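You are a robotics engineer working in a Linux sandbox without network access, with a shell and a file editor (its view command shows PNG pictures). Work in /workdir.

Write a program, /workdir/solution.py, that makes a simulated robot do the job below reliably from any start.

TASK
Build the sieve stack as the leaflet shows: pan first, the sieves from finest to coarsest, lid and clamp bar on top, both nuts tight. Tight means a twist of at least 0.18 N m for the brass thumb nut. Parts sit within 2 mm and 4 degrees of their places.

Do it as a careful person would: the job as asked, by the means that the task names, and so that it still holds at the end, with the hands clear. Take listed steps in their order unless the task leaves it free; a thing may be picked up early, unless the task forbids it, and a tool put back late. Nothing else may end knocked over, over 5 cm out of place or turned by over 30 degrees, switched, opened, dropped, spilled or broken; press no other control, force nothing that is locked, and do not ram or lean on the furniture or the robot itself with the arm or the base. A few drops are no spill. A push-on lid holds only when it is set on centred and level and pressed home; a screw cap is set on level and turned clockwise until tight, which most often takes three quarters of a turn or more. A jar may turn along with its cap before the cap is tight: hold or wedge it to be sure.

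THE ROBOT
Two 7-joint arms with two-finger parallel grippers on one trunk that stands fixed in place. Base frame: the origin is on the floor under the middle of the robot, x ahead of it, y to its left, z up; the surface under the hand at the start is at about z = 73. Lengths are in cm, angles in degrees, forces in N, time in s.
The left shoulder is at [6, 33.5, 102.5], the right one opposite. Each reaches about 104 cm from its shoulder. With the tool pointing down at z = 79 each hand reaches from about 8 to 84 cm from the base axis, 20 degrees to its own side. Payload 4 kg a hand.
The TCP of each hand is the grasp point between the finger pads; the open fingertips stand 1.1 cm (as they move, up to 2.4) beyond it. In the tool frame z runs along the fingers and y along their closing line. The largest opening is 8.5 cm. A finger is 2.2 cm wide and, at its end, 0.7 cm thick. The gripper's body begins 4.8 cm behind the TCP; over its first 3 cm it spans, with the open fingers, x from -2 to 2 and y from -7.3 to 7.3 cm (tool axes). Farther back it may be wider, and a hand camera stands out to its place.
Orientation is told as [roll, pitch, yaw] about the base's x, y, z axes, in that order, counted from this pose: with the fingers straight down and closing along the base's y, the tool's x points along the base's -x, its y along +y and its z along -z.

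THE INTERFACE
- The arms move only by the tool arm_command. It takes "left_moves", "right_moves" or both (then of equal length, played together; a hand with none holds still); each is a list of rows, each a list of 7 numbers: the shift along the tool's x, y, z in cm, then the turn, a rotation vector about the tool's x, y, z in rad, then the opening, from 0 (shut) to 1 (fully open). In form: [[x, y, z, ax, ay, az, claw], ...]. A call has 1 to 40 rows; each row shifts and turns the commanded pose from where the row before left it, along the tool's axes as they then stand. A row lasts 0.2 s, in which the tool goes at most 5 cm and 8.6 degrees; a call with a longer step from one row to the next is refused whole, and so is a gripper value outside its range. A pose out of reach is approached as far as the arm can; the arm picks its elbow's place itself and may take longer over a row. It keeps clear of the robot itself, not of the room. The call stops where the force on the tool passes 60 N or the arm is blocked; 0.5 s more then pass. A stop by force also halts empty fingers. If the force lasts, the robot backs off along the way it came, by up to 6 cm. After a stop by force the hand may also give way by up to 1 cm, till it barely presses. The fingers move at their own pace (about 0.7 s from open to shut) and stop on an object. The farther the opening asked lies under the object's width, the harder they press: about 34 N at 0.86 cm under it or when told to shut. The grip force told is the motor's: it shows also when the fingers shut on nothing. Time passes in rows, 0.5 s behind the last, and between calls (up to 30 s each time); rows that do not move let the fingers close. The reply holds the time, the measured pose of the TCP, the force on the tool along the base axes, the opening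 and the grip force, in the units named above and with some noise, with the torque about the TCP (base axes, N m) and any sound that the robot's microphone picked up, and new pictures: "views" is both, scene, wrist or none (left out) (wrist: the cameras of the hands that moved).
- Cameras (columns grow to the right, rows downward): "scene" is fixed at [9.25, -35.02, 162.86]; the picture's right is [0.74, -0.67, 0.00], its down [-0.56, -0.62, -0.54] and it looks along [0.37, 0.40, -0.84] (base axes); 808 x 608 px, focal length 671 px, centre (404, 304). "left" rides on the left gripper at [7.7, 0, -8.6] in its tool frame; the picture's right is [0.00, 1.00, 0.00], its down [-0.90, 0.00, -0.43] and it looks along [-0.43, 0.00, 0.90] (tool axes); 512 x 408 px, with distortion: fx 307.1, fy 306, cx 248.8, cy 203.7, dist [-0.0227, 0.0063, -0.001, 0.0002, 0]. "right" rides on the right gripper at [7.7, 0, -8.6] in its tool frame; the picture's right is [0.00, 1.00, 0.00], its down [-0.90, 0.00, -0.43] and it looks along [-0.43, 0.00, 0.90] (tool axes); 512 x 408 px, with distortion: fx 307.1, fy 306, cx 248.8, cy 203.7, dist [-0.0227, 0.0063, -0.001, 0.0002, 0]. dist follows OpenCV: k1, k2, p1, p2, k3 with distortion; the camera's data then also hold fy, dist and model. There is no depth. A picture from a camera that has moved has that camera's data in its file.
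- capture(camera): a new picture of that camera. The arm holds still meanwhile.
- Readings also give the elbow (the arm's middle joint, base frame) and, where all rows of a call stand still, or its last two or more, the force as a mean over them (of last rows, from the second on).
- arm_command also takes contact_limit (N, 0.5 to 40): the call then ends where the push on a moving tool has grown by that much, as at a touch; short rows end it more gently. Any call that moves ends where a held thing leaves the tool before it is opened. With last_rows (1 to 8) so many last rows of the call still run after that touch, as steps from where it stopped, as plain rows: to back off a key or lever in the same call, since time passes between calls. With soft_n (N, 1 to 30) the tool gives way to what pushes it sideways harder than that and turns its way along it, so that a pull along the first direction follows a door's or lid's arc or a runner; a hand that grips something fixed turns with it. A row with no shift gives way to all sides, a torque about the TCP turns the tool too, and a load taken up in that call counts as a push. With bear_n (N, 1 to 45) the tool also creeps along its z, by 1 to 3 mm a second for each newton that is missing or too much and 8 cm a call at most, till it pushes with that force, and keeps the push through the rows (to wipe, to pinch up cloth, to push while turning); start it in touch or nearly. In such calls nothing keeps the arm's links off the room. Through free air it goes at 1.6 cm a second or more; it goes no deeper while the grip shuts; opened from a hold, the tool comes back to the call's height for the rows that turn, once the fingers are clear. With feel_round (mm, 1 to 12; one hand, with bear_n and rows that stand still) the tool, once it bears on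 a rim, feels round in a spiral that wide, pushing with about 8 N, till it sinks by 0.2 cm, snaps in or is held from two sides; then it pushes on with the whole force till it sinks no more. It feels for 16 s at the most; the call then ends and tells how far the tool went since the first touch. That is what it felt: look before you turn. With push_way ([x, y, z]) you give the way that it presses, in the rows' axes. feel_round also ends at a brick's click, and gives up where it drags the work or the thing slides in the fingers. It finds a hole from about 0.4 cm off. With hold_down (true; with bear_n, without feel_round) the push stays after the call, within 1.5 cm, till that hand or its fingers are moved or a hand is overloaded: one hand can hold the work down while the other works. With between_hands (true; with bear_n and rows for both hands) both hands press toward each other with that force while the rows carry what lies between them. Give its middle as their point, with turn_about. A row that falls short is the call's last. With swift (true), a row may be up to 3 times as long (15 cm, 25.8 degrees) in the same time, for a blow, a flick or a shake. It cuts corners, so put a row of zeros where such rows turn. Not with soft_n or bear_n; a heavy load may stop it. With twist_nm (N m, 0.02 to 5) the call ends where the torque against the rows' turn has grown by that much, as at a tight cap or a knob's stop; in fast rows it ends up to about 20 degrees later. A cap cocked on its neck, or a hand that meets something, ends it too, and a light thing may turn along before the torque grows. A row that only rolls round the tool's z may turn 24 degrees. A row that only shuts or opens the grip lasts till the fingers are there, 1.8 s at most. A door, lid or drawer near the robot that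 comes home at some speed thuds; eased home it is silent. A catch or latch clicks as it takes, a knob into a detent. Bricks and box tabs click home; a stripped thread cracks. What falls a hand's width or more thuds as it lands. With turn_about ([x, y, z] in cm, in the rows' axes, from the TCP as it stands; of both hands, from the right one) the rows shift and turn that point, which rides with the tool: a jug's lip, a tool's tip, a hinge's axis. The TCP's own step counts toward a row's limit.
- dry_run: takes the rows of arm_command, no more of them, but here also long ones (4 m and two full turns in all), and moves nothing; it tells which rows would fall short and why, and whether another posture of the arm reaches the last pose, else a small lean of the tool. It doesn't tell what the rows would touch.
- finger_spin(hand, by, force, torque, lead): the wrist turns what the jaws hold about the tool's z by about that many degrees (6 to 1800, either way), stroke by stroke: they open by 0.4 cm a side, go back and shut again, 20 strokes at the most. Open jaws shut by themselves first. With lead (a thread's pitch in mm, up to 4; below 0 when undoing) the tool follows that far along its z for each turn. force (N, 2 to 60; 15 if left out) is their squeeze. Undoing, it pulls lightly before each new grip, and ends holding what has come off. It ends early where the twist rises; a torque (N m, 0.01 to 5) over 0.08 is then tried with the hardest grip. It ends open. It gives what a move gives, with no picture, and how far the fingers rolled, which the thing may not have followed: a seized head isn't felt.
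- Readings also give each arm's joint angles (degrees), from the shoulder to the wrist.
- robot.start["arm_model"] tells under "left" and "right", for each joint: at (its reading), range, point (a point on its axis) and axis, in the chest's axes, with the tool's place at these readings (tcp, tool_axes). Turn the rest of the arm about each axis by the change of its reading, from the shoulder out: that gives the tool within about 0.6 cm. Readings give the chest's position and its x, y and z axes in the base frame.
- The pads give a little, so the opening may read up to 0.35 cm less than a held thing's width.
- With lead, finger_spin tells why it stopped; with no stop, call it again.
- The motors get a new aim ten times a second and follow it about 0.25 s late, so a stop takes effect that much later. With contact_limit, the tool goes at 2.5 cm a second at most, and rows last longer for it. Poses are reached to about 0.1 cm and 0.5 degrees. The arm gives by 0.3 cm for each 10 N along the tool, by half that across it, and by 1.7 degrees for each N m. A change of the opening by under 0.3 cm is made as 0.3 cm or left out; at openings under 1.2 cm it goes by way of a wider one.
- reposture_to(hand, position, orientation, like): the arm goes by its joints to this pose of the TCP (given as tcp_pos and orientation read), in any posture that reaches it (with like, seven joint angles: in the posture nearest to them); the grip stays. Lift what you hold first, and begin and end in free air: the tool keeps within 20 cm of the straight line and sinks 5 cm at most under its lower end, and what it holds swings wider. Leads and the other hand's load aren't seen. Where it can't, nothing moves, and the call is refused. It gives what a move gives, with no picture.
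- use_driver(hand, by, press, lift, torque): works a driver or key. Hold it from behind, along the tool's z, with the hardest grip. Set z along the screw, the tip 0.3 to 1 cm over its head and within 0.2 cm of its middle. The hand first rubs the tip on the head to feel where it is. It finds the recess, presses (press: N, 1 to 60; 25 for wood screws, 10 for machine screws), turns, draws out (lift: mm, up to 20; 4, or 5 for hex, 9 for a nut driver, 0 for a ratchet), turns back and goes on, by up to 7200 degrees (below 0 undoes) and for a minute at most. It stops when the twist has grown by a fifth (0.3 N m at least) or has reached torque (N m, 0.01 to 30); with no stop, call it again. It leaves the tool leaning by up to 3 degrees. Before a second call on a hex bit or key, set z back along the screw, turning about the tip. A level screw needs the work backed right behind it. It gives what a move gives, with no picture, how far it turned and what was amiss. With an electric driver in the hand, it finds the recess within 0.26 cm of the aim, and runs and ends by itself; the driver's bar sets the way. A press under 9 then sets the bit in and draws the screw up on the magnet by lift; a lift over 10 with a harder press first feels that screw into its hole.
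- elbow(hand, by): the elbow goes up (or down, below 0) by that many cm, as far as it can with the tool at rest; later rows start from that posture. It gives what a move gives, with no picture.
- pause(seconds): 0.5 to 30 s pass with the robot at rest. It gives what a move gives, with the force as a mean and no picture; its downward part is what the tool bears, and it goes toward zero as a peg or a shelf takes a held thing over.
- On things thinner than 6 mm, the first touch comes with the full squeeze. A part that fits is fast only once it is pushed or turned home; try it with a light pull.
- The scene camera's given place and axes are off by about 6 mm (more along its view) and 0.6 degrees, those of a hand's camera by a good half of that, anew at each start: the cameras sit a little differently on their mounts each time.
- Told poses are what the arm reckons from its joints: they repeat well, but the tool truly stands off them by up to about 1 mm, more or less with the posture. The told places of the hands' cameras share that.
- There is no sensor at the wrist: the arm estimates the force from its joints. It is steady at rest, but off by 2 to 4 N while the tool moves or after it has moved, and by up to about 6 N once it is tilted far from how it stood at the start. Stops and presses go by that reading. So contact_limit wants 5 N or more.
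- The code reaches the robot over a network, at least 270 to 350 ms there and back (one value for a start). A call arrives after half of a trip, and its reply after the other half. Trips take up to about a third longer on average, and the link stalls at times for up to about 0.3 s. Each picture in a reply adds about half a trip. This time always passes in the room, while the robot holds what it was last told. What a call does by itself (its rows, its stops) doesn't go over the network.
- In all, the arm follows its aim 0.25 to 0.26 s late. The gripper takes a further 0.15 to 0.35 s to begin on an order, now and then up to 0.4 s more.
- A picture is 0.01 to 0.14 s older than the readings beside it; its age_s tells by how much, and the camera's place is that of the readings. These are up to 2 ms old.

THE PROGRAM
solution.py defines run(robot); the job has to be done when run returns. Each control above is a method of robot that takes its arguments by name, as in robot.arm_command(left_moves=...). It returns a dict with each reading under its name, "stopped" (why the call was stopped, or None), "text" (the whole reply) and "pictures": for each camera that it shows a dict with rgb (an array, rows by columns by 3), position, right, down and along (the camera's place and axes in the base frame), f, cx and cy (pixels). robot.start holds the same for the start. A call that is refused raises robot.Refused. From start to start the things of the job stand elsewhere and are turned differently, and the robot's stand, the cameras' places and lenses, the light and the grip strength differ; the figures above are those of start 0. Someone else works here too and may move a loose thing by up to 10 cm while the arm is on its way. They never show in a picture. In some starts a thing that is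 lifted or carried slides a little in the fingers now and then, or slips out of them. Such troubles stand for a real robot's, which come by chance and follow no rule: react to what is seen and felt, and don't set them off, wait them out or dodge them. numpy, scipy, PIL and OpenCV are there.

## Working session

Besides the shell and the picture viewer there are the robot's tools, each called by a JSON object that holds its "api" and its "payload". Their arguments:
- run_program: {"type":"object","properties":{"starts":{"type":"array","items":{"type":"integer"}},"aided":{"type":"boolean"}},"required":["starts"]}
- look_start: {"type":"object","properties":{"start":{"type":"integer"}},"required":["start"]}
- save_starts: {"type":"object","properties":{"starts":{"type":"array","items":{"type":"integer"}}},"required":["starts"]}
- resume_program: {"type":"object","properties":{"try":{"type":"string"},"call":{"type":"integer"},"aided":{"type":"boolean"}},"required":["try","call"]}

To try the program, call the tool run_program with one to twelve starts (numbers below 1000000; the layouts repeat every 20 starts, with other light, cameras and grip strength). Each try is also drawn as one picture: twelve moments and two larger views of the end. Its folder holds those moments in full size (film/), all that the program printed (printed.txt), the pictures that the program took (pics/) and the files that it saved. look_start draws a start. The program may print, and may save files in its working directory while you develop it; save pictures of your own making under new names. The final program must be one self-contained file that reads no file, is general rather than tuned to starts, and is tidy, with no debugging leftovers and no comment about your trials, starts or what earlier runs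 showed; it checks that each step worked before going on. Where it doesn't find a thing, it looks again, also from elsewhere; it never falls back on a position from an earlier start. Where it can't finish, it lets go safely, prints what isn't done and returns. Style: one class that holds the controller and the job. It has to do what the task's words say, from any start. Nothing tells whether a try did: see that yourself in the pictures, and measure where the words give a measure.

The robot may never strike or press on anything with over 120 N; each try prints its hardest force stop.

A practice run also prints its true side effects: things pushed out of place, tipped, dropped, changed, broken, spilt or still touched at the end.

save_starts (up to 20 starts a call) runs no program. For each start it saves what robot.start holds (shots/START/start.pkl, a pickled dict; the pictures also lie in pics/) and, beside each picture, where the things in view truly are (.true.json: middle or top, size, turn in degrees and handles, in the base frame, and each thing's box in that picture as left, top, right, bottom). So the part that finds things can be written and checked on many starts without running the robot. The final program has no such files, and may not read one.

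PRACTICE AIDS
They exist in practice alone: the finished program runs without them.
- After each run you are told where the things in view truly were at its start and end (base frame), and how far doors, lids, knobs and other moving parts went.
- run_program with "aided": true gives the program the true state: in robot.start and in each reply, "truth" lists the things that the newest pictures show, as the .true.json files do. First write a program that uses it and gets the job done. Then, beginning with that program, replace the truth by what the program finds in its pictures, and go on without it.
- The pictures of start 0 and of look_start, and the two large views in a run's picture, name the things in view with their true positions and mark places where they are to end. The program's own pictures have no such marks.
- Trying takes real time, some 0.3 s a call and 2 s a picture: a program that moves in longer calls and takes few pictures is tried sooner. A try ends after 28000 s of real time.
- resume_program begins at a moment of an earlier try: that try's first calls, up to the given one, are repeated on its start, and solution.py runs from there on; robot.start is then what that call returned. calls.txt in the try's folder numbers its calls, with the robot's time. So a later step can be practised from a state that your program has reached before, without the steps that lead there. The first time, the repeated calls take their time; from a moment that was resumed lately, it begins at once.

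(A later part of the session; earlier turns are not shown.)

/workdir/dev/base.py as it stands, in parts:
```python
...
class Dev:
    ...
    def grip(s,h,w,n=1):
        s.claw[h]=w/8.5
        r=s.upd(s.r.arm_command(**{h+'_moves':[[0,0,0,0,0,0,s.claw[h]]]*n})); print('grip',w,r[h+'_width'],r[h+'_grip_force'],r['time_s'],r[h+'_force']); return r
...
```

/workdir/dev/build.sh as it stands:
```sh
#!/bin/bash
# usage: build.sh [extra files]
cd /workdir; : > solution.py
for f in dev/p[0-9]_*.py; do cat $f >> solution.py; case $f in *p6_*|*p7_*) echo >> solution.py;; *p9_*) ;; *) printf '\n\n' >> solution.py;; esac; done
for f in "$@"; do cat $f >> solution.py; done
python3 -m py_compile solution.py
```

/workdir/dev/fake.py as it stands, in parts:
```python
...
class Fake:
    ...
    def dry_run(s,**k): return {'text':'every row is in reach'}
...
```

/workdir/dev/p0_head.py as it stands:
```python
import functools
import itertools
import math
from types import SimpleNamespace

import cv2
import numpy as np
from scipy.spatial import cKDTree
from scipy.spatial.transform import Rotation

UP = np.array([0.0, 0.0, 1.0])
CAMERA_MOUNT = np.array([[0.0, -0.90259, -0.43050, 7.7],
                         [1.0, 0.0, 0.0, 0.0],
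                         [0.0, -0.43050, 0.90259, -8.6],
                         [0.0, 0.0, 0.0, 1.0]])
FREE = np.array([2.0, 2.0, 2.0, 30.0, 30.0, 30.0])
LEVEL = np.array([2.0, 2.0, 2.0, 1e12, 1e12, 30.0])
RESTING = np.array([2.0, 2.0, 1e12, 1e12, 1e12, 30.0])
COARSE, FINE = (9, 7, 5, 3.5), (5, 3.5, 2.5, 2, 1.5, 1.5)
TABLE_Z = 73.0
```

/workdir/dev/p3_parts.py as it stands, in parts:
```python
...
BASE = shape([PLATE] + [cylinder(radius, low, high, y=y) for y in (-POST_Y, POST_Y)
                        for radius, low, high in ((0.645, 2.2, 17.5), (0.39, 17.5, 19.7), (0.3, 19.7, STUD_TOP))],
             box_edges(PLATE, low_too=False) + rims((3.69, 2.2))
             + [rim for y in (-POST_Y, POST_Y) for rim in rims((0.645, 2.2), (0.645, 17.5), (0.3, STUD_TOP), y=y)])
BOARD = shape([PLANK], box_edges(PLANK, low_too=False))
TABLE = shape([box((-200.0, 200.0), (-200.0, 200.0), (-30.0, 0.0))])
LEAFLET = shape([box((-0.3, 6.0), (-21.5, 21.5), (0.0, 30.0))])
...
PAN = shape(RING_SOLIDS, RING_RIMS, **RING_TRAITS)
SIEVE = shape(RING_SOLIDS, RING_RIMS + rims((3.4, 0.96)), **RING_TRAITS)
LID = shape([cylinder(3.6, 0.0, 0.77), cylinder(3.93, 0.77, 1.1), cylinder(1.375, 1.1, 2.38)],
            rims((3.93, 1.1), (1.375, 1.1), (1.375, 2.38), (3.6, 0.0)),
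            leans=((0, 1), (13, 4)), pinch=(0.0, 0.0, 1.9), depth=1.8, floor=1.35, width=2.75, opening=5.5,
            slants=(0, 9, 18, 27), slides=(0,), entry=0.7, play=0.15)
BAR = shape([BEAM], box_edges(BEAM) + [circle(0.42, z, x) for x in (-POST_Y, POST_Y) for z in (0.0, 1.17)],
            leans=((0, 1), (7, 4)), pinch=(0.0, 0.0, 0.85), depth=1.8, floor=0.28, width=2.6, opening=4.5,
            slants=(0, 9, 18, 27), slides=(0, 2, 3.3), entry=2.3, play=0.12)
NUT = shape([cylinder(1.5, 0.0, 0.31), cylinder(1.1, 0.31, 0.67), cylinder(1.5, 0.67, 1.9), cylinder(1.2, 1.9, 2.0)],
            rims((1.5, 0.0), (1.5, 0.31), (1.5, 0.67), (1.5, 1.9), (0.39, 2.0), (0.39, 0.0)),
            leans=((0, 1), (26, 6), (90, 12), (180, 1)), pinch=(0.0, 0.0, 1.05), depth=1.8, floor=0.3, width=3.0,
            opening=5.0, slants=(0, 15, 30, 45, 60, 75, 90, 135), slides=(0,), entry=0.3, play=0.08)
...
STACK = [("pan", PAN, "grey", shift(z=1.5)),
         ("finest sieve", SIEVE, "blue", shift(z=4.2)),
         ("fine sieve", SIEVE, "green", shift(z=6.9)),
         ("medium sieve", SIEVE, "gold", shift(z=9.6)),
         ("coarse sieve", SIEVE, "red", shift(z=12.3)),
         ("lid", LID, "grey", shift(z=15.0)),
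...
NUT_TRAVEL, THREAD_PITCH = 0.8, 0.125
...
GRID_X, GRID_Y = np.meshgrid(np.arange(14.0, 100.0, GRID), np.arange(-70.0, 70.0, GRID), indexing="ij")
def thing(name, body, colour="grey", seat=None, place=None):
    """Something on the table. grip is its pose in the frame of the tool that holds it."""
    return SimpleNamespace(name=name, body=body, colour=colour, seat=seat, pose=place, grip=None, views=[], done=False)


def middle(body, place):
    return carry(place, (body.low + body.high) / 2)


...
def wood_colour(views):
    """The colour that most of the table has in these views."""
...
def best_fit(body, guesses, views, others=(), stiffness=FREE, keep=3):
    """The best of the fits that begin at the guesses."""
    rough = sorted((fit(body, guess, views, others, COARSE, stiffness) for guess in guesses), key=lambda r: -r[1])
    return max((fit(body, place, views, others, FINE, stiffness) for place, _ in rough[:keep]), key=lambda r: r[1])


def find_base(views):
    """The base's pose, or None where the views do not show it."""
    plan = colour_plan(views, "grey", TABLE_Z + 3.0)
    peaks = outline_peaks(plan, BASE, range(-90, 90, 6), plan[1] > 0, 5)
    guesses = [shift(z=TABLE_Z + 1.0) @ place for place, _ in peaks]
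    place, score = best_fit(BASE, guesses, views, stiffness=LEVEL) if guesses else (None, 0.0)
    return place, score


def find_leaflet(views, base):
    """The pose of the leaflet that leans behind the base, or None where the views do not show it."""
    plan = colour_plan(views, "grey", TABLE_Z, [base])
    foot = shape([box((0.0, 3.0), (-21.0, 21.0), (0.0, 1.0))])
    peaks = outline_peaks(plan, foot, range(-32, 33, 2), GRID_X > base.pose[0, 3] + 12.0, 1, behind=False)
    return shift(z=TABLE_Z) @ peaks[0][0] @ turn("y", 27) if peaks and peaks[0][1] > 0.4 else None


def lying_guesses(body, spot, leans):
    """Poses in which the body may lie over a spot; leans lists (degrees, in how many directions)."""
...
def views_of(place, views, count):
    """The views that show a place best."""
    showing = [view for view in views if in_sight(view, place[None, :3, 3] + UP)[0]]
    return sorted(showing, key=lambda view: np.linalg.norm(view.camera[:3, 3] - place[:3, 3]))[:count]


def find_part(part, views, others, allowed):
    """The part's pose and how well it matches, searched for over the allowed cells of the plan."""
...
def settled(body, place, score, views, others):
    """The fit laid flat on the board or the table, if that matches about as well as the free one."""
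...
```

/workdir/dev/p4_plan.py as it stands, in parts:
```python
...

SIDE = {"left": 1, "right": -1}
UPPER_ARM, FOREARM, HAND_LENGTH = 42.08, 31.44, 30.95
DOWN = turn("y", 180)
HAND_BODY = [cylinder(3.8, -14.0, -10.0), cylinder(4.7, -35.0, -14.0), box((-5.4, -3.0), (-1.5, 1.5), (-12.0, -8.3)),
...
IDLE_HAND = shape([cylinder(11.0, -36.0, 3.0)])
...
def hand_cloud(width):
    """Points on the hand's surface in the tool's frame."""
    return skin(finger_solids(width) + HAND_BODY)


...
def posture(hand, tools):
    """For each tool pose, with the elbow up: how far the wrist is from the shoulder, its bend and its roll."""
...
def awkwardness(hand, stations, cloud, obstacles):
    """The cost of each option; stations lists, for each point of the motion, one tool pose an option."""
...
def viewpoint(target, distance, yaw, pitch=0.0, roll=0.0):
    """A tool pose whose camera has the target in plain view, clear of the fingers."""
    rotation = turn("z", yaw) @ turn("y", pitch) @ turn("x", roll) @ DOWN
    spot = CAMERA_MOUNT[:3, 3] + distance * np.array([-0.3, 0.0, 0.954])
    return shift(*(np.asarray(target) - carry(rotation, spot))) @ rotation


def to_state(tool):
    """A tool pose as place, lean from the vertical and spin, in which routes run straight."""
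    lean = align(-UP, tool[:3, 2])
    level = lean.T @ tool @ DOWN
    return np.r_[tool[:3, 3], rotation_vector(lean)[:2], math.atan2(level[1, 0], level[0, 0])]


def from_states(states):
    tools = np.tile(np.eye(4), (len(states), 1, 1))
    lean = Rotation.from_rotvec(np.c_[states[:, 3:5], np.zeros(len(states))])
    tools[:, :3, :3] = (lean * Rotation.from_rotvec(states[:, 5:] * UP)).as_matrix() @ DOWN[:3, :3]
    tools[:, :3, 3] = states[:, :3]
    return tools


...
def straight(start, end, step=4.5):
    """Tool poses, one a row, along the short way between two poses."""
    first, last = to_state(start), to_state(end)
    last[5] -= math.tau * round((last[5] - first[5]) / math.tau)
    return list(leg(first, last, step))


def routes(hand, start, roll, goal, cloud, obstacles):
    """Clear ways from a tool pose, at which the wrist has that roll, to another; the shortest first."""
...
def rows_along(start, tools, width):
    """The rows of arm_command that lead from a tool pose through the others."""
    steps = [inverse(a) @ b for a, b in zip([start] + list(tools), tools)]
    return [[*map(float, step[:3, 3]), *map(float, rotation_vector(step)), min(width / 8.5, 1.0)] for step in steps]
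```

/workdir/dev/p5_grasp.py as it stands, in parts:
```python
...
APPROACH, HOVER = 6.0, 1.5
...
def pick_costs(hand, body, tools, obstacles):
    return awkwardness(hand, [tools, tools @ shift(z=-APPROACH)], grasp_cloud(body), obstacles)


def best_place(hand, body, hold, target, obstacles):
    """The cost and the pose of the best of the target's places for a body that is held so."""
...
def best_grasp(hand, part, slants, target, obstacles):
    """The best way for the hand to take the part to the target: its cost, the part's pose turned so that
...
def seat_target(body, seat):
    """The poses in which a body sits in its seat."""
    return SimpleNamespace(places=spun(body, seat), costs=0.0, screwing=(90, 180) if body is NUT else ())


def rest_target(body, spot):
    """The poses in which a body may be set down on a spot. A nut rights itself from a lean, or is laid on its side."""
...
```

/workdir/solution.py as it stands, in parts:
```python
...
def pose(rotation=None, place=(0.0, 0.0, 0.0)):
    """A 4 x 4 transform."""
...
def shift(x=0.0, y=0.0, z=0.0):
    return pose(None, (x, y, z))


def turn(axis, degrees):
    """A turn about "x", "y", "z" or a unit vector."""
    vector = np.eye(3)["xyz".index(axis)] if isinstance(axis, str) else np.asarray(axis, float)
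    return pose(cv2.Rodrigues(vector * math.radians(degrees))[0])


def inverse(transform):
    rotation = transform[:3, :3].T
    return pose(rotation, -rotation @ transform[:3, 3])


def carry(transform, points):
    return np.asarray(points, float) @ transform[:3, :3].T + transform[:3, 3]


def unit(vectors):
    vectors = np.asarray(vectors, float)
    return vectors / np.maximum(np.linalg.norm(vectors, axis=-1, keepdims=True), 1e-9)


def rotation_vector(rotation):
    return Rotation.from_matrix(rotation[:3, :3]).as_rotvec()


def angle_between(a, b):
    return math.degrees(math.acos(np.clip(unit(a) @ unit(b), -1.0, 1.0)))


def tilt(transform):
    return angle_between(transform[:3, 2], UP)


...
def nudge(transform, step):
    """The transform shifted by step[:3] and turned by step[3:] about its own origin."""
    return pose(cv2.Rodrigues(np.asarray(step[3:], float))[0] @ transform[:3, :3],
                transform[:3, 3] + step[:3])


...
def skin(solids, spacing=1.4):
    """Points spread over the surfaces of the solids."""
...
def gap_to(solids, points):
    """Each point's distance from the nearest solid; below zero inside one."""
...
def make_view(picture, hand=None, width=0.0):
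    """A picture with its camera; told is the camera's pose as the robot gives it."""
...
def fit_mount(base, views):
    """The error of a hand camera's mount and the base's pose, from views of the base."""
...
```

```bash
cd /workdir && cat > dev/p6_arm.py <<'E'
# ---------------------------------------------------------------- the controller and the job

HOME_Z = TABLE_Z + 33.0
USUAL_JOINTS = [10.0, 11.0, -10.0, 92.0, 2.0, 78.0, 133.0]
TIGHTENING_TORQUE = 0.3


class SieveStacker:
    """Builds the sieve stack with both hands, steered by the hand cameras."""

    def __init__(self, robot):
        self.robot = robot
        self.readings = dict(robot.start)
        self.offset = {hand: np.zeros(3) for hand in SIDE}
        self.bias = {hand: np.zeros(3) for hand in SIDE}
        self.mount = {hand: np.eye(4) for hand in SIDE}
        self.wood = {}
        self.aim = {hand: self.measured(hand) for hand in SIDE}
        self.opening = {hand: 8.5 for hand in SIDE}
        self.load = {hand: None for hand in SIDE}
        self.table = thing("table", TABLE, place=shift(z=TABLE_Z))
        self.base, self.board, self.leaflet = thing("base", BASE), thing("board", BOARD), thing("leaflet", LEAFLET)
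        self.parts = [thing(*entry) for entry in STACK]

    # ------------------------------------------------------------ moving

    def measured(self, hand):
        """The tool's pose by the newest readings."""
        angles = self.readings[hand + "_orientation"]
        place = np.array(self.readings[hand + "_tcp_pos"]) + self.bias[hand]
        return pose(Rotation.from_euler("xyz", angles, degrees=True).as_matrix(), place) @ DOWN

    def wrist_roll(self, hand):
        return -SIDE[hand] * self.readings[hand + "_joint angles"][6]

    def command(self, control, **arguments):
        reply = getattr(self.robot, control)(**arguments)
        self.readings.update(reply)
        return reply

    def move(self, hand, tools, width=None, look=False, **options):
        """Takes the tool through the poses, one a row. The reply tells whether it arrived, and may hold a view."""
        if width is not None:
            self.opening[hand] = width
        rows = rows_along(self.aim[hand], list(tools) + [tools[-1]] * look, self.opening[hand])
        while rows:
            batch, rows = rows[:40], rows[40:]
            if look and not rows:
                options["views"] = "wrist"
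            reply = self.command("arm_command", **{hand + "_moves": batch}, **options)
            if reply["stopped"]:
                break
        reply["view"] = self.view_of(hand, reply) if "views" in options else None
        reached = self.measured(hand)
        error = np.r_[reached[:3, 3] - tools[-1][:3, 3], rotation_vector(reached @ inverse(tools[-1]))]
        astray = reply["stopped"] or np.linalg.norm(error[:3]) > 0.5 or np.linalg.norm(error[3:]) > 0.03
        self.aim[hand] = reached if astray or "bear_n" in options else nudge(tools[-1], 0.4 * error)
        reply["arrived"] = not astray
        return reply

    def go(self, hand, goal, step=4.5, **options):
        """Moves the tool straight to a pose, by so many cm a row."""
        return self.move(hand, straight(self.aim[hand], goal, step), **options)

    def rise(self, hand, height, **options):
        return self.go(hand, shift(z=height) @ self.aim[hand], 1.5, **options)

    def set_fingers(self, hand, width):
        self.move(hand, [self.aim[hand]], width)

    def obstacles(self, hand, but=None):
        idle = thing("hand", IDLE_HAND, place=self.aim[OTHER[hand]])
        things = [self.table, self.board, self.base, self.leaflet, idle] + self.parts
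        return [other for other in things if other.pose is not None and other is not but]

    def travel(self, hand, goal, width=None, look=False):
        """Moves the hand and its load to a pose by a clear way; None where it does not get there."""
        load = self.load[hand]
        widths = {round(self.readings[hand + "_width"] * 2) / 2} | ({width} if width else set())
        clouds = [hand_cloud(one) for one in widths] + ([carry(load.grip, skin(load.body.solids))] if load else [])
        for last_try in (False, True):
            ways = routes(hand, self.aim[hand], self.wrist_roll(hand), goal, np.vstack(clouds),
                          self.obstacles(hand, load))
            ways = list(itertools.islice(ways, 4))
            for path in ways:
                rows = rows_along(self.aim[hand], path[::-(len(path) // 40 + 1)][::-1], self.opening[hand])
                if "every row is in reach" in self.robot.dry_run(**{hand + "_moves": rows})["text"]:
                    reply = self.move(hand, path, width, look)
                    return reply if reply["arrived"] else None
            if last_try or not ways:
                return None
            self.reposture(hand)

    def home(self, hand):
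        return shift(42.0, 20.0 * SIDE[hand], HOME_Z) @ turn("z", 25 * SIDE[hand]) @ DOWN

    def reposture(self, hand):
        """Takes the arm up and into its usual posture."""
        above = shift(z=max(HOME_Z - self.aim[hand][2, 3], 0.0)) @ self.aim[hand]
        self.go(hand, within_reach(hand, above), 2.0)
        try:
            self.command("reposture_to", hand=hand, position=self.home(hand)[:3, 3].tolist(),
                         orientation=[0.0, 0.0, 25.0 * SIDE[hand]], like=USUAL_JOINTS)
        except self.robot.Refused:
            return
        self.aim[hand] = self.measured(hand)

    def parking(self, hand):
        x, y = self.base.pose[:2, 3]
        return shift(min(x - 6.0, 42.0), y + 34.0 * SIDE[hand], TABLE_Z + 27.0) @ turn("z", 90 * SIDE[hand]) @ DOWN

    def park(self, hand):
        """Takes the hand out of the other's way."""
        if np.linalg.norm((self.parking(hand) - self.aim[hand])[:3, 3]) > 3.0:
            if not self.travel(hand, self.parking(hand)):
                self.reposture(hand)
                self.travel(hand, self.parking(hand))

    # ------------------------------------------------------------ looking

    def view_of(self, hand, reply):
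        view = make_view(reply["pictures"][hand], hand, reply[hand + "_width"])
        self.calibrated(view)
        self.bias[hand] = view.tool[:3, 3] - reply[hand + "_tcp_pos"]
        return view

    def calibrated(self, view):
        """Puts the view's camera where it truly is."""
        told = shift(*self.offset[view.hand]) @ view.told
        view.camera, view.tool = told @ self.mount[view.hand], told @ inverse(CAMERA_MOUNT)
        view.wood = self.wood.get(view.hand)

    def view_costs(self, hand, tools):
        return awkwardness(hand, [np.array(tools)], hand_cloud(8.5), self.obstacles(hand))

    def look_from(self, hand, tools):
        """A view from each of the poses that the hand can get to."""
        views = []
        for tool in (within_reach(hand, tool) for tool in tools):
            if np.isfinite(self.view_costs(hand, [tool])[0]):
                reply = self.travel(hand, tool, 8.5, look=True)
                if reply:
                    views.append(reply["view"])
        return views

    def look_at(self, hand, target, distance, count):
        """Views of a point from several sides."""
        tools = np.array([viewpoint(target, distance, SIDE[hand] * yaw, pitch, roll) for yaw in range(0, 181, 30)
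                          for pitch, roll in ((0, 0), (-20, 0), (20, 0), (0, 20), (0, -20))])
        costs = self.view_costs(hand, tools)
        rays = unit((tools @ CAMERA_MOUNT)[:, :3, 3] - target)
        views = []
        while len(views) < count and np.isfinite(costs.min()):
            turning = np.abs(posture(hand, tools)[2] - self.wrist_roll(hand))
            best = np.argmin(costs + turning / 60.0)
            views += self.look_from(hand, [tools[best]])
            costs += np.maximum(45.0 - np.degrees(np.arccos(np.minimum(rays @ rays[best], 1.0))), 0.0) / 5.0
            costs[best] = np.inf
        return views

E
python3 - <<'E'
def sub(f,a,b):
    s=open(f).read(); assert s.count(a)==1,(f,a,s.count(a)); open(f,'w').write(s.replace(a,b))
sub('/workdir/dev/p4_plan.py','''SIDE = {"left": 1, "right": -1}
''','''SIDE = {"left": 1, "right": -1}
OTHER = {"left": "right", "right": "left"}
''')
sub('/workdir/dev/p0_head.py','''COARSE, FINE''','''HELD = np.array([60.0, 1e4, 150.0, 1e6, 4000.0, 1e6])
SLID = np.array([5.0, 1e4, 5.0, 1e6, 30.0, 1e6])
COARSE, FINE''')
sub('/workdir/dev/p3_parts.py','''    place, score = best_fit(BASE, guesses, views, stiffness=LEVEL) if guesses else (None, 0.0)
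    return place, score
''','''    return best_fit(BASE, guesses, views, stiffness=LEVEL) if guesses else (None, 0.0)
''')
sub('/workdir/dev/p3_parts.py','''"""The base's pose, or None where the views do not show it."""''','''"""The base's likeliest pose and how well it matches."""''')
E
cat >> dev/p5_grasp.py <<'E'


def grip_in_view(body, grip, view):
    """The pose of a held body in the tool's frame by the view, and how well it matches."""
    before = view.tool @ grip
    place, score = fit(body, before, [view], (), FINE, HELD, before)
    guesses = [before @ shift(*body.pinch) @ shift(z=-drop) @ turn("y", lean) @ inverse(shift(*body.pinch))
               for lean in (0, -12, 12, -25, 25) for drop in (0.0, 0.5)]
    slid, slid_score = max((fit(body, guess, [view], (), COARSE + FINE, SLID, guess) for guess in guesses),
                           key=lambda result: result[1])
    if slid_score > score + 0.08:
        place, score = slid, slid_score
    return inverse(view.tool) @ place, score
E
cat > dev/p7_job.py <<'E'
    def locate_base(self):
        """Finds the base from high up, well enough to move round it."""
        best = None, 0.0
        for spots in ((), ((54.0, 14.0), (36.0, 8.0), (50.0, 34.0))):
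            for hand in sorted(SIDE, key=lambda one: -abs(self.aim[one][1, 3])):
                if self.readings[hand + "_joint angles"][1] < 0:
                    self.reposture(hand)
                tools = [pose(self.home(hand)[:3, :3], (x, y * SIDE[hand], HOME_Z)) for x, y in spots]
                views = self.look_from(hand, tools + [self.home(hand)])
                if views:
                    self.learn_wood(hand, views)
                    best = max(best, find_base(views), key=lambda result: result[1])
            if best[1] > 0.53:
                break
        if best[1] < 0.4:
            raise RuntimeError("the base was not found")
        self.place_base(best[0])

    def place_base(self, place):
        self.base.pose = pose(place[:3, :3], (*place[:2, 3], TABLE_Z + 1.0))
        self.board.pose = self.base.pose @ shift(3.0)

    def learn_wood(self, hand, views):
        self.wood[hand] = wood_colour(views)
        for view in views:
            self.calibrated(view)

    def calibrate(self, hand, first):
        """Measures how the hand's camera sits from views of the base, and ties the hand's frame to the base."""
        side, centre = SIDE[hand], self.base.pose[:3, 3]
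        tools = [shift(*centre) @ shift(-5.0, 5.0 * side, 25.0) @ turn("z", side * yaw) @ DOWN
                 for yaw in (30, 90, 150, 210)]
        tools += [viewpoint(centre + 8.0 * UP, distance, side * yaw, pitch, roll) for distance, yaw, pitch, roll in
                  ((27, 150, -20, 0), (30, 100, 0, 20), (27, 60, -20, 0), (30, 60, 20, 0), (30, 30, 0, -20))]
        views = self.look_from(hand, tools)
        error, place, score = fit_mount(self.base, views)
        if len(views) < 4 or score < 0.4:
            raise RuntimeError(f"the {hand} camera could not be calibrated on the base")
        if first:
            self.place_base(place)
        self.mount[hand], self.offset[hand] = error, self.base.pose[:3, 3] - place[:3, 3]
        self.bias[hand] = self.bias[hand] + self.offset[hand]
        self.aim[hand] = shift(*self.offset[hand]) @ self.aim[hand]
        return views

    def survey(self, hand):
        """Views of the hand's half of the table."""
        side, centre = SIDE[hand], self.base.pose[:3, 3]
        return self.look_from(hand, [
            viewpoint(centre + (x, side * y, 1.0), distance, side * yaw, pitch) for x, y, distance, yaw, pitch in
            ((15, 7, 35, 25, 0), (10, 27, 33, 45, 0), (3, 33, 32, 90, 8), (0, 20, 32, 120, 0))])

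    def take_stock(self):
        """Calibrates both cameras and finds the leaflet and the parts."""
        views = []
        for hand in SIDE:
            self.park(OTHER[hand])
            close = self.calibrate(hand, first=not views)
            wide = self.survey(hand)
            self.wood[hand] = wood_colour(wide or close)
            views += close + wide
        for view in views:
            self.calibrated(view)
        self.leaflet.pose = find_leaflet(views, self.base)
        for part in sorted(self.parts, key=lambda one: (SIEVE, LID, PAN, BAR, NUT).index(one.body)
                           if False else [one.body is body for body in (SIEVE, LID, PAN, BAR, NUT)].index(True)):
            self.find(part, views)
        left, right = self.parts[-2:]
        if left.pose is not None and right.pose is not None and left.pose[1, 3] < right.pose[1, 3]:
            left.pose, left.views, right.pose, right.views = right.pose, right.views, left.pose, left.views

    def neighbours(self, part):
        return [self.base] + [other for other in self.parts if other is not part and other.pose is not None]

    def find(self, part, views):
        """Whether the views show the part somewhere on the table."""
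        x, y = self.base.pose[:2, 3]
        allowed = (np.abs(GRID_X - x - 4.0) < 24.0) & (np.abs(GRID_Y - y) < 54.0)
        if self.leaflet.pose is not None:
            cells = np.stack([GRID_X, GRID_Y, np.full_like(GRID_X, TABLE_Z)], -1)
            allowed &= carry(inverse(self.leaflet.pose), cells)[..., 0] < -1.0
        others = self.neighbours(part)
        place, score = find_part(part, views, others, allowed)
        if score < 0.33:
            return False
        part.views = views_of(place, views, 4)
        part.pose = settled(part.body, place, score, part.views, others)[0]
        return True

    def search(self, part):
        """Looks for a part that is not where it was: first round that place, then over the whole table."""
        spot = self.base.pose[:3, 3] if part.pose is None else part.pose[:3, 3]
        hand = self.nearer_hand(spot)
        part.pose = None
        self.park(OTHER[hand])
        views = self.look_at(hand, (*spot[:2], TABLE_Z + 2.0), 30.0, 2)
        for one in (hand, OTHER[hand]):
            if views and self.find(part, views):
                return
            self.park(OTHER[one])
            views += self.survey(one)
        if not self.find(part, views):
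            raise RuntimeError(f"the {part.name} was not found")

    def nearer_hand(self, point):
        return "left" if point[1] > self.base.pose[1, 3] else "right"

    def track(self, part, views, afresh=False):
        """Refines the part's pose with new views; False where it is no longer there."""
        body, others = part.body, self.neighbours(part)
        place, score = fit(body, part.pose, views, others, COARSE[1:] + FINE)
        if np.linalg.norm(middle(body, place) - middle(body, part.pose)) > 1.0 or score < 0.25:
            return False
        part.views = (views + part.views)[:5]
        guesses = [part.pose]
        if afresh:
            heading = math.degrees(math.atan2(part.pose[1, 0], part.pose[0, 0]))
            guesses += lying_guesses(body, shift(*middle(body, part.pose)[:2]) @ turn("z", heading), body.leans)
        part.pose = settled(body, *best_fit(body, guesses, part.views, others), part.views, others)[0]
        return True

    # ------------------------------------------------------------ taking and setting down

    def free_spot(self, hand, part):
        """A level spot on the board with room for the part."""
        radius = part.body.high[0]
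        spots = np.array([self.base.pose @ shift(x, SIDE[hand] * y) for x in np.arange(radius - 7.0, 13.5 - radius)
                          for y in np.arange(radius + 10.0, 34.5 - radius)])
        room = np.min([gap_to(other.body.solids, carry(inverse(other.pose), spots[:, :3, 3] + UP))
                       for other in self.neighbours(part)], axis=0) - radius
        from_middle = np.linalg.norm(spots[:, :2, 3] - carry(self.base.pose, (3.0, 24.0 * SIDE[hand], 0.0))[:2], axis=1)
        return spots[np.argmax(np.minimum(room, 8.0) - 0.1 * from_middle)]

    def plan(self, part):
        """The hand that is to take the part, the part's pose turned for it, and the tool's pose in that frame."""
        upright = tilt(part.pose) < 3.0
        for direct in (True, False) if upright or part.body is not NUT else (False,):
            options = []
            for hand in SIDE:
                target = (seat_target(part.body, self.base.pose @ part.seat) if direct
                          else rest_target(part.body, self.free_spot(hand, part)))
                slants = (0,) if direct and part.body is NUT else part.body.slants
                obstacles = [other for other in self.obstacles(hand, part) if other.body is not IDLE_HAND]
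                obstacles.append(thing("hand", IDLE_HAND, place=self.parking(OTHER[hand])))
                cost, place, hold = best_grasp(hand, part, slants, target, obstacles)
                across = max(SIDE[hand] * (self.base.pose[1, 3] - part.pose[1, 3]), 0.0)
                options.append((cost + 0.2 * across, hand, place, hold))
            cost, hand, place, hold = min(options, key=lambda option: option[0])
            if np.isfinite(cost):
                return hand, place, hold, direct
        return None

    def pick_up(self, part):
        """Takes the part. Gives the hand that holds it, or None after a failed try."""
        body = part.body
        if body is NUT or tilt(part.pose) > 1.0 or len(part.views) < 2:
            hand = self.nearer_hand(part.pose[:3, 3])
            self.park(OTHER[hand])
            views = self.look_at(hand, middle(body, part.pose), 17.0 if body is NUT else 21.0, 2)
            if views and not self.track(part, views, afresh=True):
                return self.search(part)
        plan = self.plan(part)
        if plan is None:
            return self.search(part)
        hand, part.pose, hold, _ = plan
        self.park(OTHER[hand])
        reply = self.travel(hand, part.pose @ hold @ shift(z=-APPROACH), body.opening, look=True)
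        if not reply or not self.track(part, [reply["view"]]):
            return self.search(part)
        tool = part.pose @ hold
        if not np.isfinite(pick_costs(hand, body, tool[None], self.obstacles(hand, part))[0]):
            return None
        self.go(hand, tool @ shift(z=-APPROACH / 2), 1.5)
        reply = self.go(hand, tool, 0.5, look=True, contact_limit=10.0)
        if reply["arrived"] and self.track(part, [reply["view"]]):
            error = inverse(self.measured(hand)) @ part.pose @ hold
            if np.linalg.norm(error[:3, 3]) < 0.5:
                if body is NUT and abs(error[0, 3]) > 0.06:
                    self.go(hand, self.aim[hand] @ shift(error[0, 3]))
                self.set_fingers(hand, 0.0)
                part.grip, part.views, self.load[hand] = inverse(hold), [], part
                if self.holding(hand) and self.check_grip(hand, self.rise(hand, 4.0, look=True)):
                    return hand
        self.let_go(hand, body.opening)
        return self.search(part)

    def holding(self, hand):
        body = self.load[hand].body
        return abs(self.readings[hand + "_width"] - body.width) < 0.33

    def check_grip(self, hand, reply):
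        """Whether the load is still in the fingers; takes from the reply's view how it sits there."""
        part = self.load[hand]
        if self.holding(hand) and reply and reply["view"]:
            part.grip = grip_in_view(part.body, part.grip, reply["view"])[0]
        part.pose = self.measured(hand) @ part.grip
        return self.holding(hand)

    def let_go(self, hand, width):
        """Opens the fingers and backs off; gives a view of what they held."""
        self.set_fingers(hand, width)
        self.load[hand] = None
        return self.go(hand, self.aim[hand] @ shift(z=-APPROACH), 1.5, look=True)["view"]

    def bring(self, hand, target):
        """Carries the load to just over the best of the target's places, and gives that place; else None."""
        part = self.load[hand]
        for _ in range(3):
            cost, place = best_place(hand, part.body, inverse(part.grip), target, self.obstacles(hand, part))
            if not np.isfinite(cost):
                return None
            over = shift(z=part.body.entry + HOVER) @ place
            reply = self.travel(hand, over @ inverse(part.grip), look=True)
            if not self.check_grip(hand, reply):
                return None
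            error = inverse(over) @ part.pose
            if reply and np.linalg.norm(error[:3, 3]) < 0.6 and tilt(error) < 4.0:
                return place
        return None

    def lower(self, hand, place, start):
        """Lowers the load from a height over the place until it touches; gives how high over the place it is."""
        part = self.load[hand]
        tool = place @ inverse(part.grip)
        self.go(hand, shift(z=start) @ tool, 1.0)
        reply = self.go(hand, shift(z=-0.45) @ tool, 0.18, look=True, contact_limit=7.0)
        self.check_grip(hand, reply)
        return middle(part.body, part.pose)[2] - middle(part.body, place)[2]

    def set_aside(self, hand):
        """Sets the load down on a free spot of the board."""
        part = self.load[hand]
        place = self.bring(hand, rest_target(part.body, self.free_spot(hand, part)))
        if place is not None:
            self.lower(hand, place, 0.8)
        elif self.holding(hand):
            raise RuntimeError(f"no place was found to set the {part.name} down")
        self.let_go(hand, part.body.opening)
        self.search(part)

    # ------------------------------------------------------------ fitting the parts

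    def insert(self, hand, place):
        """Lowers the load into its seat; where it catches on the rim, tries round about."""
        part = self.load[hand]
        for aside in [np.eye(4)] + [turn("z", way) @ shift(1.2 * part.body.play) for way in (0, 180, 60, 240, 120, 300)]:
            height = self.lower(hand, shift(*aside[:3, 3]) @ place, part.body.entry + 0.5)
            if not self.holding(hand):
                return False
            if height < 0.35 and tilt(part.pose) < 3.5:
                return True
            if not self.check_grip(hand, self.rise(hand, part.body.entry + 1.2 - height, look=True)):
                return False
            if not np.isfinite(self.place_cost(hand, place)):
                return False
        return False

    def place_cost(self, hand, place):
        part = self.load[hand]
        target = SimpleNamespace(places=place[None], costs=0.0, screwing=())
        return best_place(hand, part.body, inverse(part.grip), target, self.obstacles(hand, part))[0]

    def start_thread(self, hand, place):
        """Sets the held nut on its stud and turns it until a light pull shows that the thread has caught."""
        nut = self.load[hand]
        for _ in range(3):
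            if angle_between(nut.grip[:3, 2], -UP) > 5.0:
                return False
            tool = place @ pose(DOWN[:3, :3], nut.grip[:3, 3] * (1, 0, 1) * (1, 1, 1))
            self.go(hand, shift(z=NUT.entry + 0.3) @ tool, 0.6)
            self.move(hand, [self.aim[hand]] * 3, bear_n=8.0, feel_round=3.0)
            if not self.holding(hand):
                return False
            axis = self.aim[hand] @ shift(nut.grip[0, 3])
            self.move(hand, [axis @ turn("z", angle) @ shift(-nut.grip[0, 3]) for angle in range(8, 201, 8)], bear_n=5.0)
            seated = self.aim[hand]
            reply = self.go(hand, shift(z=0.6) @ seated, 0.1, contact_limit=6.0)
            if reply["stopped"] and self.holding(hand):
                self.go(hand, seated)
                nut.pose = shift(z=-0.1) @ pose(None, (*axis[:2, 3], place[2, 3]))
                return True
            self.rise(hand, 1.0)
            if not self.check_grip(hand, self.go(hand, shift(z=NUT.entry + HOVER) @ tool, look=True)):
                return False
        return False

    def tighten(self, hand, nut):
        """Screws the nut down until the twist shows that it is tight."""
        self.set_fingers(hand, NUT.width + 1.0)
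        self.load[hand] = None
        state = to_state(self.aim[hand])
        self.go(hand, from_states(np.r_[nut.pose[:2, 3], state[2], 0.0, 0.0, state[5]][None])[0])
        for _ in range(7):
            reply = self.command("finger_spin", hand=hand, by=1800, lead=10 * THREAD_PITCH, torque=TIGHTENING_TORQUE)
            self.aim[hand] = self.measured(hand)
            if "torque asked for" in (reply["stopped"] or ""):
                return True
        return False

    def sits_at(self, part, place, view):
        """Whether the view shows the part at that place."""
        part.pose, others = place, self.neighbours(part)
        seated = fit(part.body, place, [view], others, FINE, RESTING)
        free = fit(part.body, place, [view], others, COARSE + FINE)
        return True

    def install(self, part):
        """Fetches the part and fits it, trying again after whatever goes wrong."""
        seat = self.base.pose @ part.seat
        for _ in range(8):
            if part.pose is None:
                self.search(part)
            hand = self.pick_up(part)
            if hand is None:
                continue
            axial = angle_between(part.grip[:3, 2], -UP) < 5.0 and tilt(part.pose) < 5.0
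            place = self.bring(hand, seat_target(part.body, seat)) if axial or part.body is not NUT else None
            if place is not None and (self.start_thread if part.body is NUT else self.insert)(hand, place):
                if part.body is NUT:
                    if not self.tighten(hand, part):
                        raise RuntimeError(f"the {part.name} does not get tight")
                    place = shift(z=-NUT_TRAVEL) @ place
                if self.sits_at(part, place, self.let_go(hand, part.body.opening)):
                    part.done = True
                    return
            elif self.holding(hand):
                self.set_aside(hand)
            else:
                self.let_go(hand, part.body.opening)
                self.search(part)
        raise RuntimeError(f"the {part.name} could not be fitted")

    def build(self):
        try:
            self.locate_base()
            self.take_stock()
            for part in self.parts:
                self.install(part)
        except (RuntimeError, self.robot.Refused) as trouble:
            print(f"Stopped: {trouble}.")
        self.withdraw()
        missing = [part.name for part in self.parts if not part.done]
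        print("Not done: " + ", ".join(missing) + "." if missing else "The stack is built and both nuts are tight.")

    def withdraw(self):
        """Sets down what a hand still holds and takes both hands clear."""
        for hand in SIDE:
            if self.load[hand]:
                self.go(hand, shift(z=-30.0) @ self.aim[hand], 0.4, contact_limit=7.0)
                self.let_go(hand, self.load[hand].body.opening)
            if self.base.pose is not None:
                self.park(hand)

E
cat > dev/p9_run.py <<'E'
def run(robot):
    SieveStacker(robot).build()
E
python3 - <<'E'
def sub(f,a,b):
    s=open(f).read(); assert s.count(a)==1,(f,a,s.count(a)); open(f,'w').write(s.replace(a,b))
sub('/workdir/dev/p7_job.py','''        for part in sorted(self.parts, key=lambda one: (SIEVE, LID, PAN, BAR, NUT).index(one.body)
                           if False else [one.body is body for body in (SIEVE, LID, PAN, BAR, NUT)].index(True)):
            self.find(part, views)
''','''        for body, part in itertools.product((SIEVE, LID, PAN, BAR, NUT), self.parts):
            if part.body is body:
                self.find(part, views)
''')
sub('/workdir/dev/p7_job.py','''            tool = place @ pose(DOWN[:3, :3], nut.grip[:3, 3] * (1, 0, 1) * (1, 1, 1))
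''','''            tool = place @ inverse(pose(DOWN[:3, :3], nut.grip[:3, 3]))
''')
E
cat > dev/harness.py <<'E'


import pickle, time as _time, traceback, sys as _sys
np.set_printoptions(precision=2,suppress=True,linewidth=200)
_T=open('trace.txt','w'); _depth=[0]; _fits=[]; _S=[None]
def say(*a):
    t=_S[0].readings.get('time_s',0) if _S[0] else 0
    print('%4d %5.0f'%(len(_S[0].robot.log)-1 if _S[0] else 0,t),'  '*_depth[0],*a,file=_T,flush=True)
class Logged:
    def __init__(s,robot):
        s._r=robot; s.log=[]; s.Refused=robot.Refused; s.tag=None; s.truth=[]; s.base=None
        s.start=robot.start
        if 'left_tcp_pos' not in s.start: s.start.update(robot.pause(seconds=.5))
        s.log.append(('start',None,{},dict(s.start)))
    def __getattr__(s,name):
        f=getattr(s._r,name)
        def call(**k):
            try: r=f(**k)
            except Exception as e:
                say('REFUSED',name,e); raise
            s.log.append((name,s.tag,k,dict(r)))
            if r.get('pictures') and 'truth' in r:
                s.truth=r['truth']
                for t in s.truth:
                    if 'base' in t['name']: s.base=np.array(t['centre'])
            h=k.get('hand') or ('left' if 'left_moves' in k else 'right')
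            if name=='dry_run':
                if 'every row is in reach' not in r['text']: say('dry:',r['text'].replace('\n',' | ')[:260])
            else:
                extra={a:b for a,b in r.items() if a not in('text','truth','pictures','stopped','time_s') and not a.startswith(('left_','right_','chest'))}
                if r.get('stopped') or extra or 'bear_n' in k or name!='arm_command':
                    say('>',name,{a:b for a,b in k.items() if 'moves' not in a and a not in('views','like','hand')},'STOP' if r.get('stopped') else '',str(r.get('stopped') or '')[:150],extra or '','F',r[h+'_force'],'w',r[h+'_width'],'p',r[h+'_tcp_pos'])
            return r
        return call
    def save(s): pickle.dump(s.log,open('log.pkl','wb'))
def _err(s,part):
    if part.pose is None: return 'pose None'
    m=middle(part.body,part.pose); out='at %s tilt %.1f'%(m-s.base.pose[:3,3],tilt(part.pose))
    key={'pan':'bottom pan','lid':'sieve lid','left nut':'brass thumb nut','right nut':'brass thumb nut'}.get(part.name,part.name)
    T=[t for t in s.robot.truth if t['name']==key]
    if T and s.robot.base is not None:
        t=min(T,key=lambda t:np.linalg.norm(m-t['centre'])); c=np.array(t['centre'])-[*s.robot.base[:2],74]
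        out+=' | true %s tilt %s err %s'%(c,t['tilt'],m-s.base.pose[:3,3]-c)
    return out
_fit=fit
def fit(*a,**k):
    r=_fit(*a,**k); _fits.append(r); return r
def _wrap(name,head=False,show=None):
    f=getattr(SieveStacker,name)
    def g(s,*a,**k):
        part=next((x for x in a if isinstance(x,SimpleNamespace) and hasattr(x,'seat')),None) or next((s.load[x] for x in a if isinstance(x,str) and x in SIDE),None)
        old=s.robot.tag; s.robot.tag=(name,part and part.name); n=len(_fits)
        if head: say(name,part.name if part else '',*[x for x in a if isinstance(x,str)]); _depth[0]+=1
        try: r=f(s,*a,**k)
        finally:
            s.robot.tag=old
            if head: _depth[0]-=1
        if show: 
            txt=show(s,part,r,_fits[n:],a)
            if txt: say(name,txt)
        return r
    setattr(SieveStacker,name,g)
for _n in('install','pick_up','search','set_aside','reposture','tighten','start_thread','insert','withdraw','locate_base','take_stock'): _wrap(_n,True)
_wrap('find',show=lambda s,p,r,F,a:'%s %s %.2f %s'%(p.name,r,max([f[1] for f in F]+[0]),_err(s,p) if r else ''))
_wrap('track',show=lambda s,p,r,F,a:'%s first %.2f last %.2f %s'%(r,F[0][1],F[-1][1],_err(s,p)))
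_wrap('check_grip',show=lambda s,p,r,F,a:'%s w%.2f sc %.2f/%.2f grip %s lean %.1f %s'%(r,s.readings[a[0]+'_width'],F[0][1] if F else 0,max([f[1] for f in F[1:]]+[0]),p.grip[:3,3],180-tilt(p.grip),_err(s,p)))
_wrap('lower',show=lambda s,p,r,F,a:'height %.2f'%r)
_wrap('plan',show=lambda s,p,r,F,a:'None' if r is None else '%s slant %.0f lean %.0f direct %s'%(r[0],180-tilt(r[2]),180-tilt(r[1]@r[2]),r[3]))
_wrap('travel',show=lambda s,p,r,F,a:'FAILED to %s'%a[1][:3,3] if r is None else '')
_wrap('bring',show=lambda s,p,r,F,a:'FAILED' if r is None else '')
_wrap('calibrate',show=lambda s,p,r,F,a:'%s %d views offset %s base %s true %s'%(a[0],len(r),s.offset[a[0]],s.base.pose[:3,3],s.robot.base))
_wrap('sits_at',show=lambda s,p,r,F,a:'%s '%r+' '.join('%s %.1f %.2f;'%(middle(p.body,f[0])-middle(p.body,a[1]),tilt(f[0]),f[1]) for f in F[:3])+' '+_err(s,p))
def run(robot):
    t0=_time.time(); robot=Logged(robot); s=_S[0]=SieveStacker(robot)
    try: s.build()
    except Exception: traceback.print_exc(file=_sys.stdout); traceback.print_exc(file=_T)
    say('end wall %.0f'%(_time.time()-t0))
    robot.save(); pickle.dump(dict(mount=s.mount,offset=s.offset,wood=s.wood,base=s.base.pose),open('state.pkl','wb'))
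E
dev/build.sh dev/harness.py && python3 -m pyflakes solution.py 2>/dev/null | head; wc -l solution.py
```

```text
1435 solution.py
```

{"api": "run_program", "payload": {"starts": [0,8,18,4], "aided": true}}

```text
start 0: the program ran to its end; ended at 240 s after 128 calls; force stops 0; side effects: none; picture: runs/011_start0/film.png
truly, at the start (base frame, cm): bottom pan middle [43.0, -18.4, 75.7], turned 19.0 degrees; finest sieve middle [61.9, 19.2, 75.7], turned 8.0 degrees; fine sieve middle [44.4, -30.5, 75.7], turned 107.0 degrees; medium sieve middle [52.3, 38.3, 75.7], turned -161.0 degrees; coarse sieve middle [45.5, 21.5, 75.7], turned -75.0 degrees; sieve lid middle [56.1, -21.2, 75.2], turned 59.0 degrees; clamp bar middle [61.4, 1.8, 74.6], turned -55.0 degrees; brass thumb nut middle [64.9, 29.9, 74.5], turned 148.0 degrees; brass thumb nut middle [65.6, -31.3, 74.5], turned 82.0 degrees; grader base middle [48.5, 4.0, 83.9], turned -90.0 degrees; sieves board middle [51.5, 4.0, 73.5], turned -90.0 degrees; sieve stack leaflet middle [84.5, 6.7, 86.3], turned -103.0 degrees
truly, at the end (base frame, cm): bottom pan middle [48.5, 4.0, 77.2], turned -179.0 degrees; finest sieve middle [61.9, 19.2, 75.7], turned 8.0 degrees; fine sieve middle [44.4, -30.5, 75.7], turned 107.0 degrees; medium sieve middle [52.3, 38.3, 75.7], turned -161.0 degrees; coarse sieve middle [45.5, 21.5, 75.7], turned -75.0 degrees; sieve lid middle [56.1, -21.2, 75.2], turned 59.0 degrees; clamp bar middle [61.4, 1.8, 74.6], turned -55.0 degrees; brass thumb nut middle [64.9, 29.9, 74.5], turned 148.0 degrees; brass thumb nut middle [65.6, -31.3, 74.5], turned 82.0 degrees; grader base middle [48.5, 4.0, 83.9], turned -90.0 degrees; sieves board middle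 [51.5, 4.0, 73.5], turned -90.0 degrees
Stopped: the finest sieve was not found.
Not done: finest sieve, fine sieve, medium sieve, coarse sieve, lid, clamp bar, left nut, right nut.

start 8: the program ran to its end; ended at 322 s after 170 calls; force stops 0; side effects: none; picture: runs/011_start8/film.png
truly, at the start (base frame, cm): bottom pan middle [46.6, -11.7, 75.7], turned 63.0 degrees; finest sieve middle [62.0, 25.0, 75.7], turned -86.0 degrees; fine sieve middle [50.6, -31.8, 75.7], turned 22.0 degrees; medium sieve middle [47.6, 37.5, 75.7], turned -58.0 degrees; coarse sieve middle [45.3, 20.6, 75.7], turned 4.0 degrees; sieve lid middle [61.9, -16.8, 75.2], turned -73.0 degrees; clamp bar middle [68.1, 5.9, 74.6], turned -70.0 degrees; brass thumb nut middle [66.8, 37.9, 75.0], turned -31.0 degrees; brass thumb nut middle [63.3, -31.6, 75.0], turned 90.0 degrees; grader base middle [53.5, 4.0, 83.9], turned -90.0 degrees; sieves board middle [56.5, 4.0, 73.5], turned -90.0 degrees
truly, at the end (base frame, cm): bottom pan middle [53.5, 4.0, 77.2], turned -142.0 degrees; finest sieve middle [62.0, 25.0, 75.7], turned -86.0 degrees; fine sieve middle [50.6, -31.8, 75.7], turned 22.0 degrees; medium sieve middle [47.6, 37.5, 75.7], turned -58.0 degrees; coarse sieve middle [45.3, 20.6, 75.7], turned 4.0 degrees; sieve lid middle [61.9, -16.8, 75.2], turned -73.0 degrees; clamp bar middle [68.1, 5.9, 74.6], turned -70.0 degrees; brass thumb nut middle [66.8, 37.9, 75.0], turned -31.0 degrees; brass thumb nut middle [63.3, -31.6, 75.0], turned 90.0 degrees; grader base middle [53.5, 4.0, 83.9], turned -90.0 degrees
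Stopped: the finest sieve could not be fitted.
Not done: finest sieve, fine sieve, medium sieve, coarse sieve, lid, clamp bar, left nut, right nut.

start 18: the program ran to its end; ended at 271 s after 138 calls; force stops 0; side effects: none; picture: runs/011_start18/film.png
truly, at the start (base frame, cm): bottom pan middle [50.5, -23.5, 75.7], turned -90.0 degrees; finest sieve middle [45.8, 30.6, 75.6], turned -176.0 degrees; fine sieve middle [46.7, -35.2, 75.7], turned 85.0 degrees; medium sieve middle [60.3, 31.1, 75.5], turned -75.0 degrees; coarse sieve middle [47.6, 12.2, 75.7], turned 4.0 degrees; sieve lid middle [59.2, -41.4, 75.2], turned 124.0 degrees; clamp bar middle [67.5, -3.8, 74.6], turned -117.0 degrees; brass thumb nut middle [59.8, 19.6, 75.0], turned 79.0 degrees; brass thumb nut middle [69.8, -22.7, 74.5], turned 154.0 degrees; grader base middle [53.5, -6.0, 83.9], turned -90.0 degrees; sieves board middle [56.5, -6.0, 73.5], turned -90.0 degrees
truly, at the end (base frame, cm): bottom pan middle [50.5, -23.5, 75.7], turned -90.0 degrees; finest sieve middle [45.8, 30.6, 75.6], turned -176.0 degrees; fine sieve middle [46.7, -35.2, 75.7], turned 85.0 degrees; medium sieve middle [60.3, 31.1, 75.5], turned -75.0 degrees; coarse sieve middle [47.6, 12.2, 75.7], turned 4.0 degrees; sieve lid middle [59.2, -41.4, 75.2], turned 124.0 degrees; clamp bar middle [67.5, -3.8, 74.6], turned -117.0 degrees; brass thumb nut middle [59.8, 19.6, 75.0], turned 79.0 degrees; brass thumb nut middle [69.8, -22.7, 74.5], turned 154.0 degrees; grader base middle [53.5, -6.0, 83.9], turned -90.0 degrees
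Stopped: the pan could not be fitted.
Not done: pan, finest sieve, fine sieve, medium sieve, coarse sieve, lid, clamp bar, left nut, right nut.

start 4: the program ran to its end; ended at 259 s after 128 calls; force stops 0; side effects: none; picture: runs/011_start4/film.png
truly, at the start (base frame, cm): bottom pan middle [47.7, -12.6, 75.7], turned 47.0 degrees; finest sieve middle [68.3, 23.3, 75.7], turned -113.0 degrees; fine sieve middle [43.4, -31.1, 75.5], turned -41.0 degrees; medium sieve middle [50.8, 38.0, 75.7], turned 119.0 degrees; coarse sieve middle [44.9, 25.5, 75.7], turned 150.0 degrees; sieve lid middle [68.2, -16.6, 75.2], turned 5.0 degrees; clamp bar middle [68.9, 1.7, 74.5], turned 105.0 degrees; brass thumb nut middle [59.8, 39.5, 75.0], turned -74.0 degrees; brass thumb nut middle [57.7, -34.1, 74.5], turned 12.0 degrees; grader base middle [53.5, 4.0, 83.9], turned -90.0 degrees; sieves board middle [56.5, 4.0, 73.5], turned -90.0 degrees
truly, at the end (base frame, cm): bottom pan middle [47.7, -12.6, 75.7], turned 47.0 degrees; finest sieve middle [68.3, 23.3, 75.7], turned -113.0 degrees; fine sieve middle [43.4, -31.1, 75.5], turned -41.0 degrees; medium sieve middle [50.8, 38.0, 75.7], turned 119.0 degrees; coarse sieve middle [44.9, 25.5, 75.7], turned 150.0 degrees; sieve lid middle [68.2, -16.6, 75.2], turned 5.0 degrees; clamp bar middle [68.9, 1.7, 74.5], turned 105.0 degrees; brass thumb nut middle [59.8, 39.5, 75.0], turned -74.0 degrees; brass thumb nut middle [57.7, -34.1, 74.5], turned 12.0 degrees; grader base middle [53.5, 4.0, 83.9], turned -90.0 degrees
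Stopped: the pan could not be fitted.
Not done: pan, finest sieve, fine sieve, medium sieve, coarse sieve, lid, clamp bar, left nut, right nut.
```

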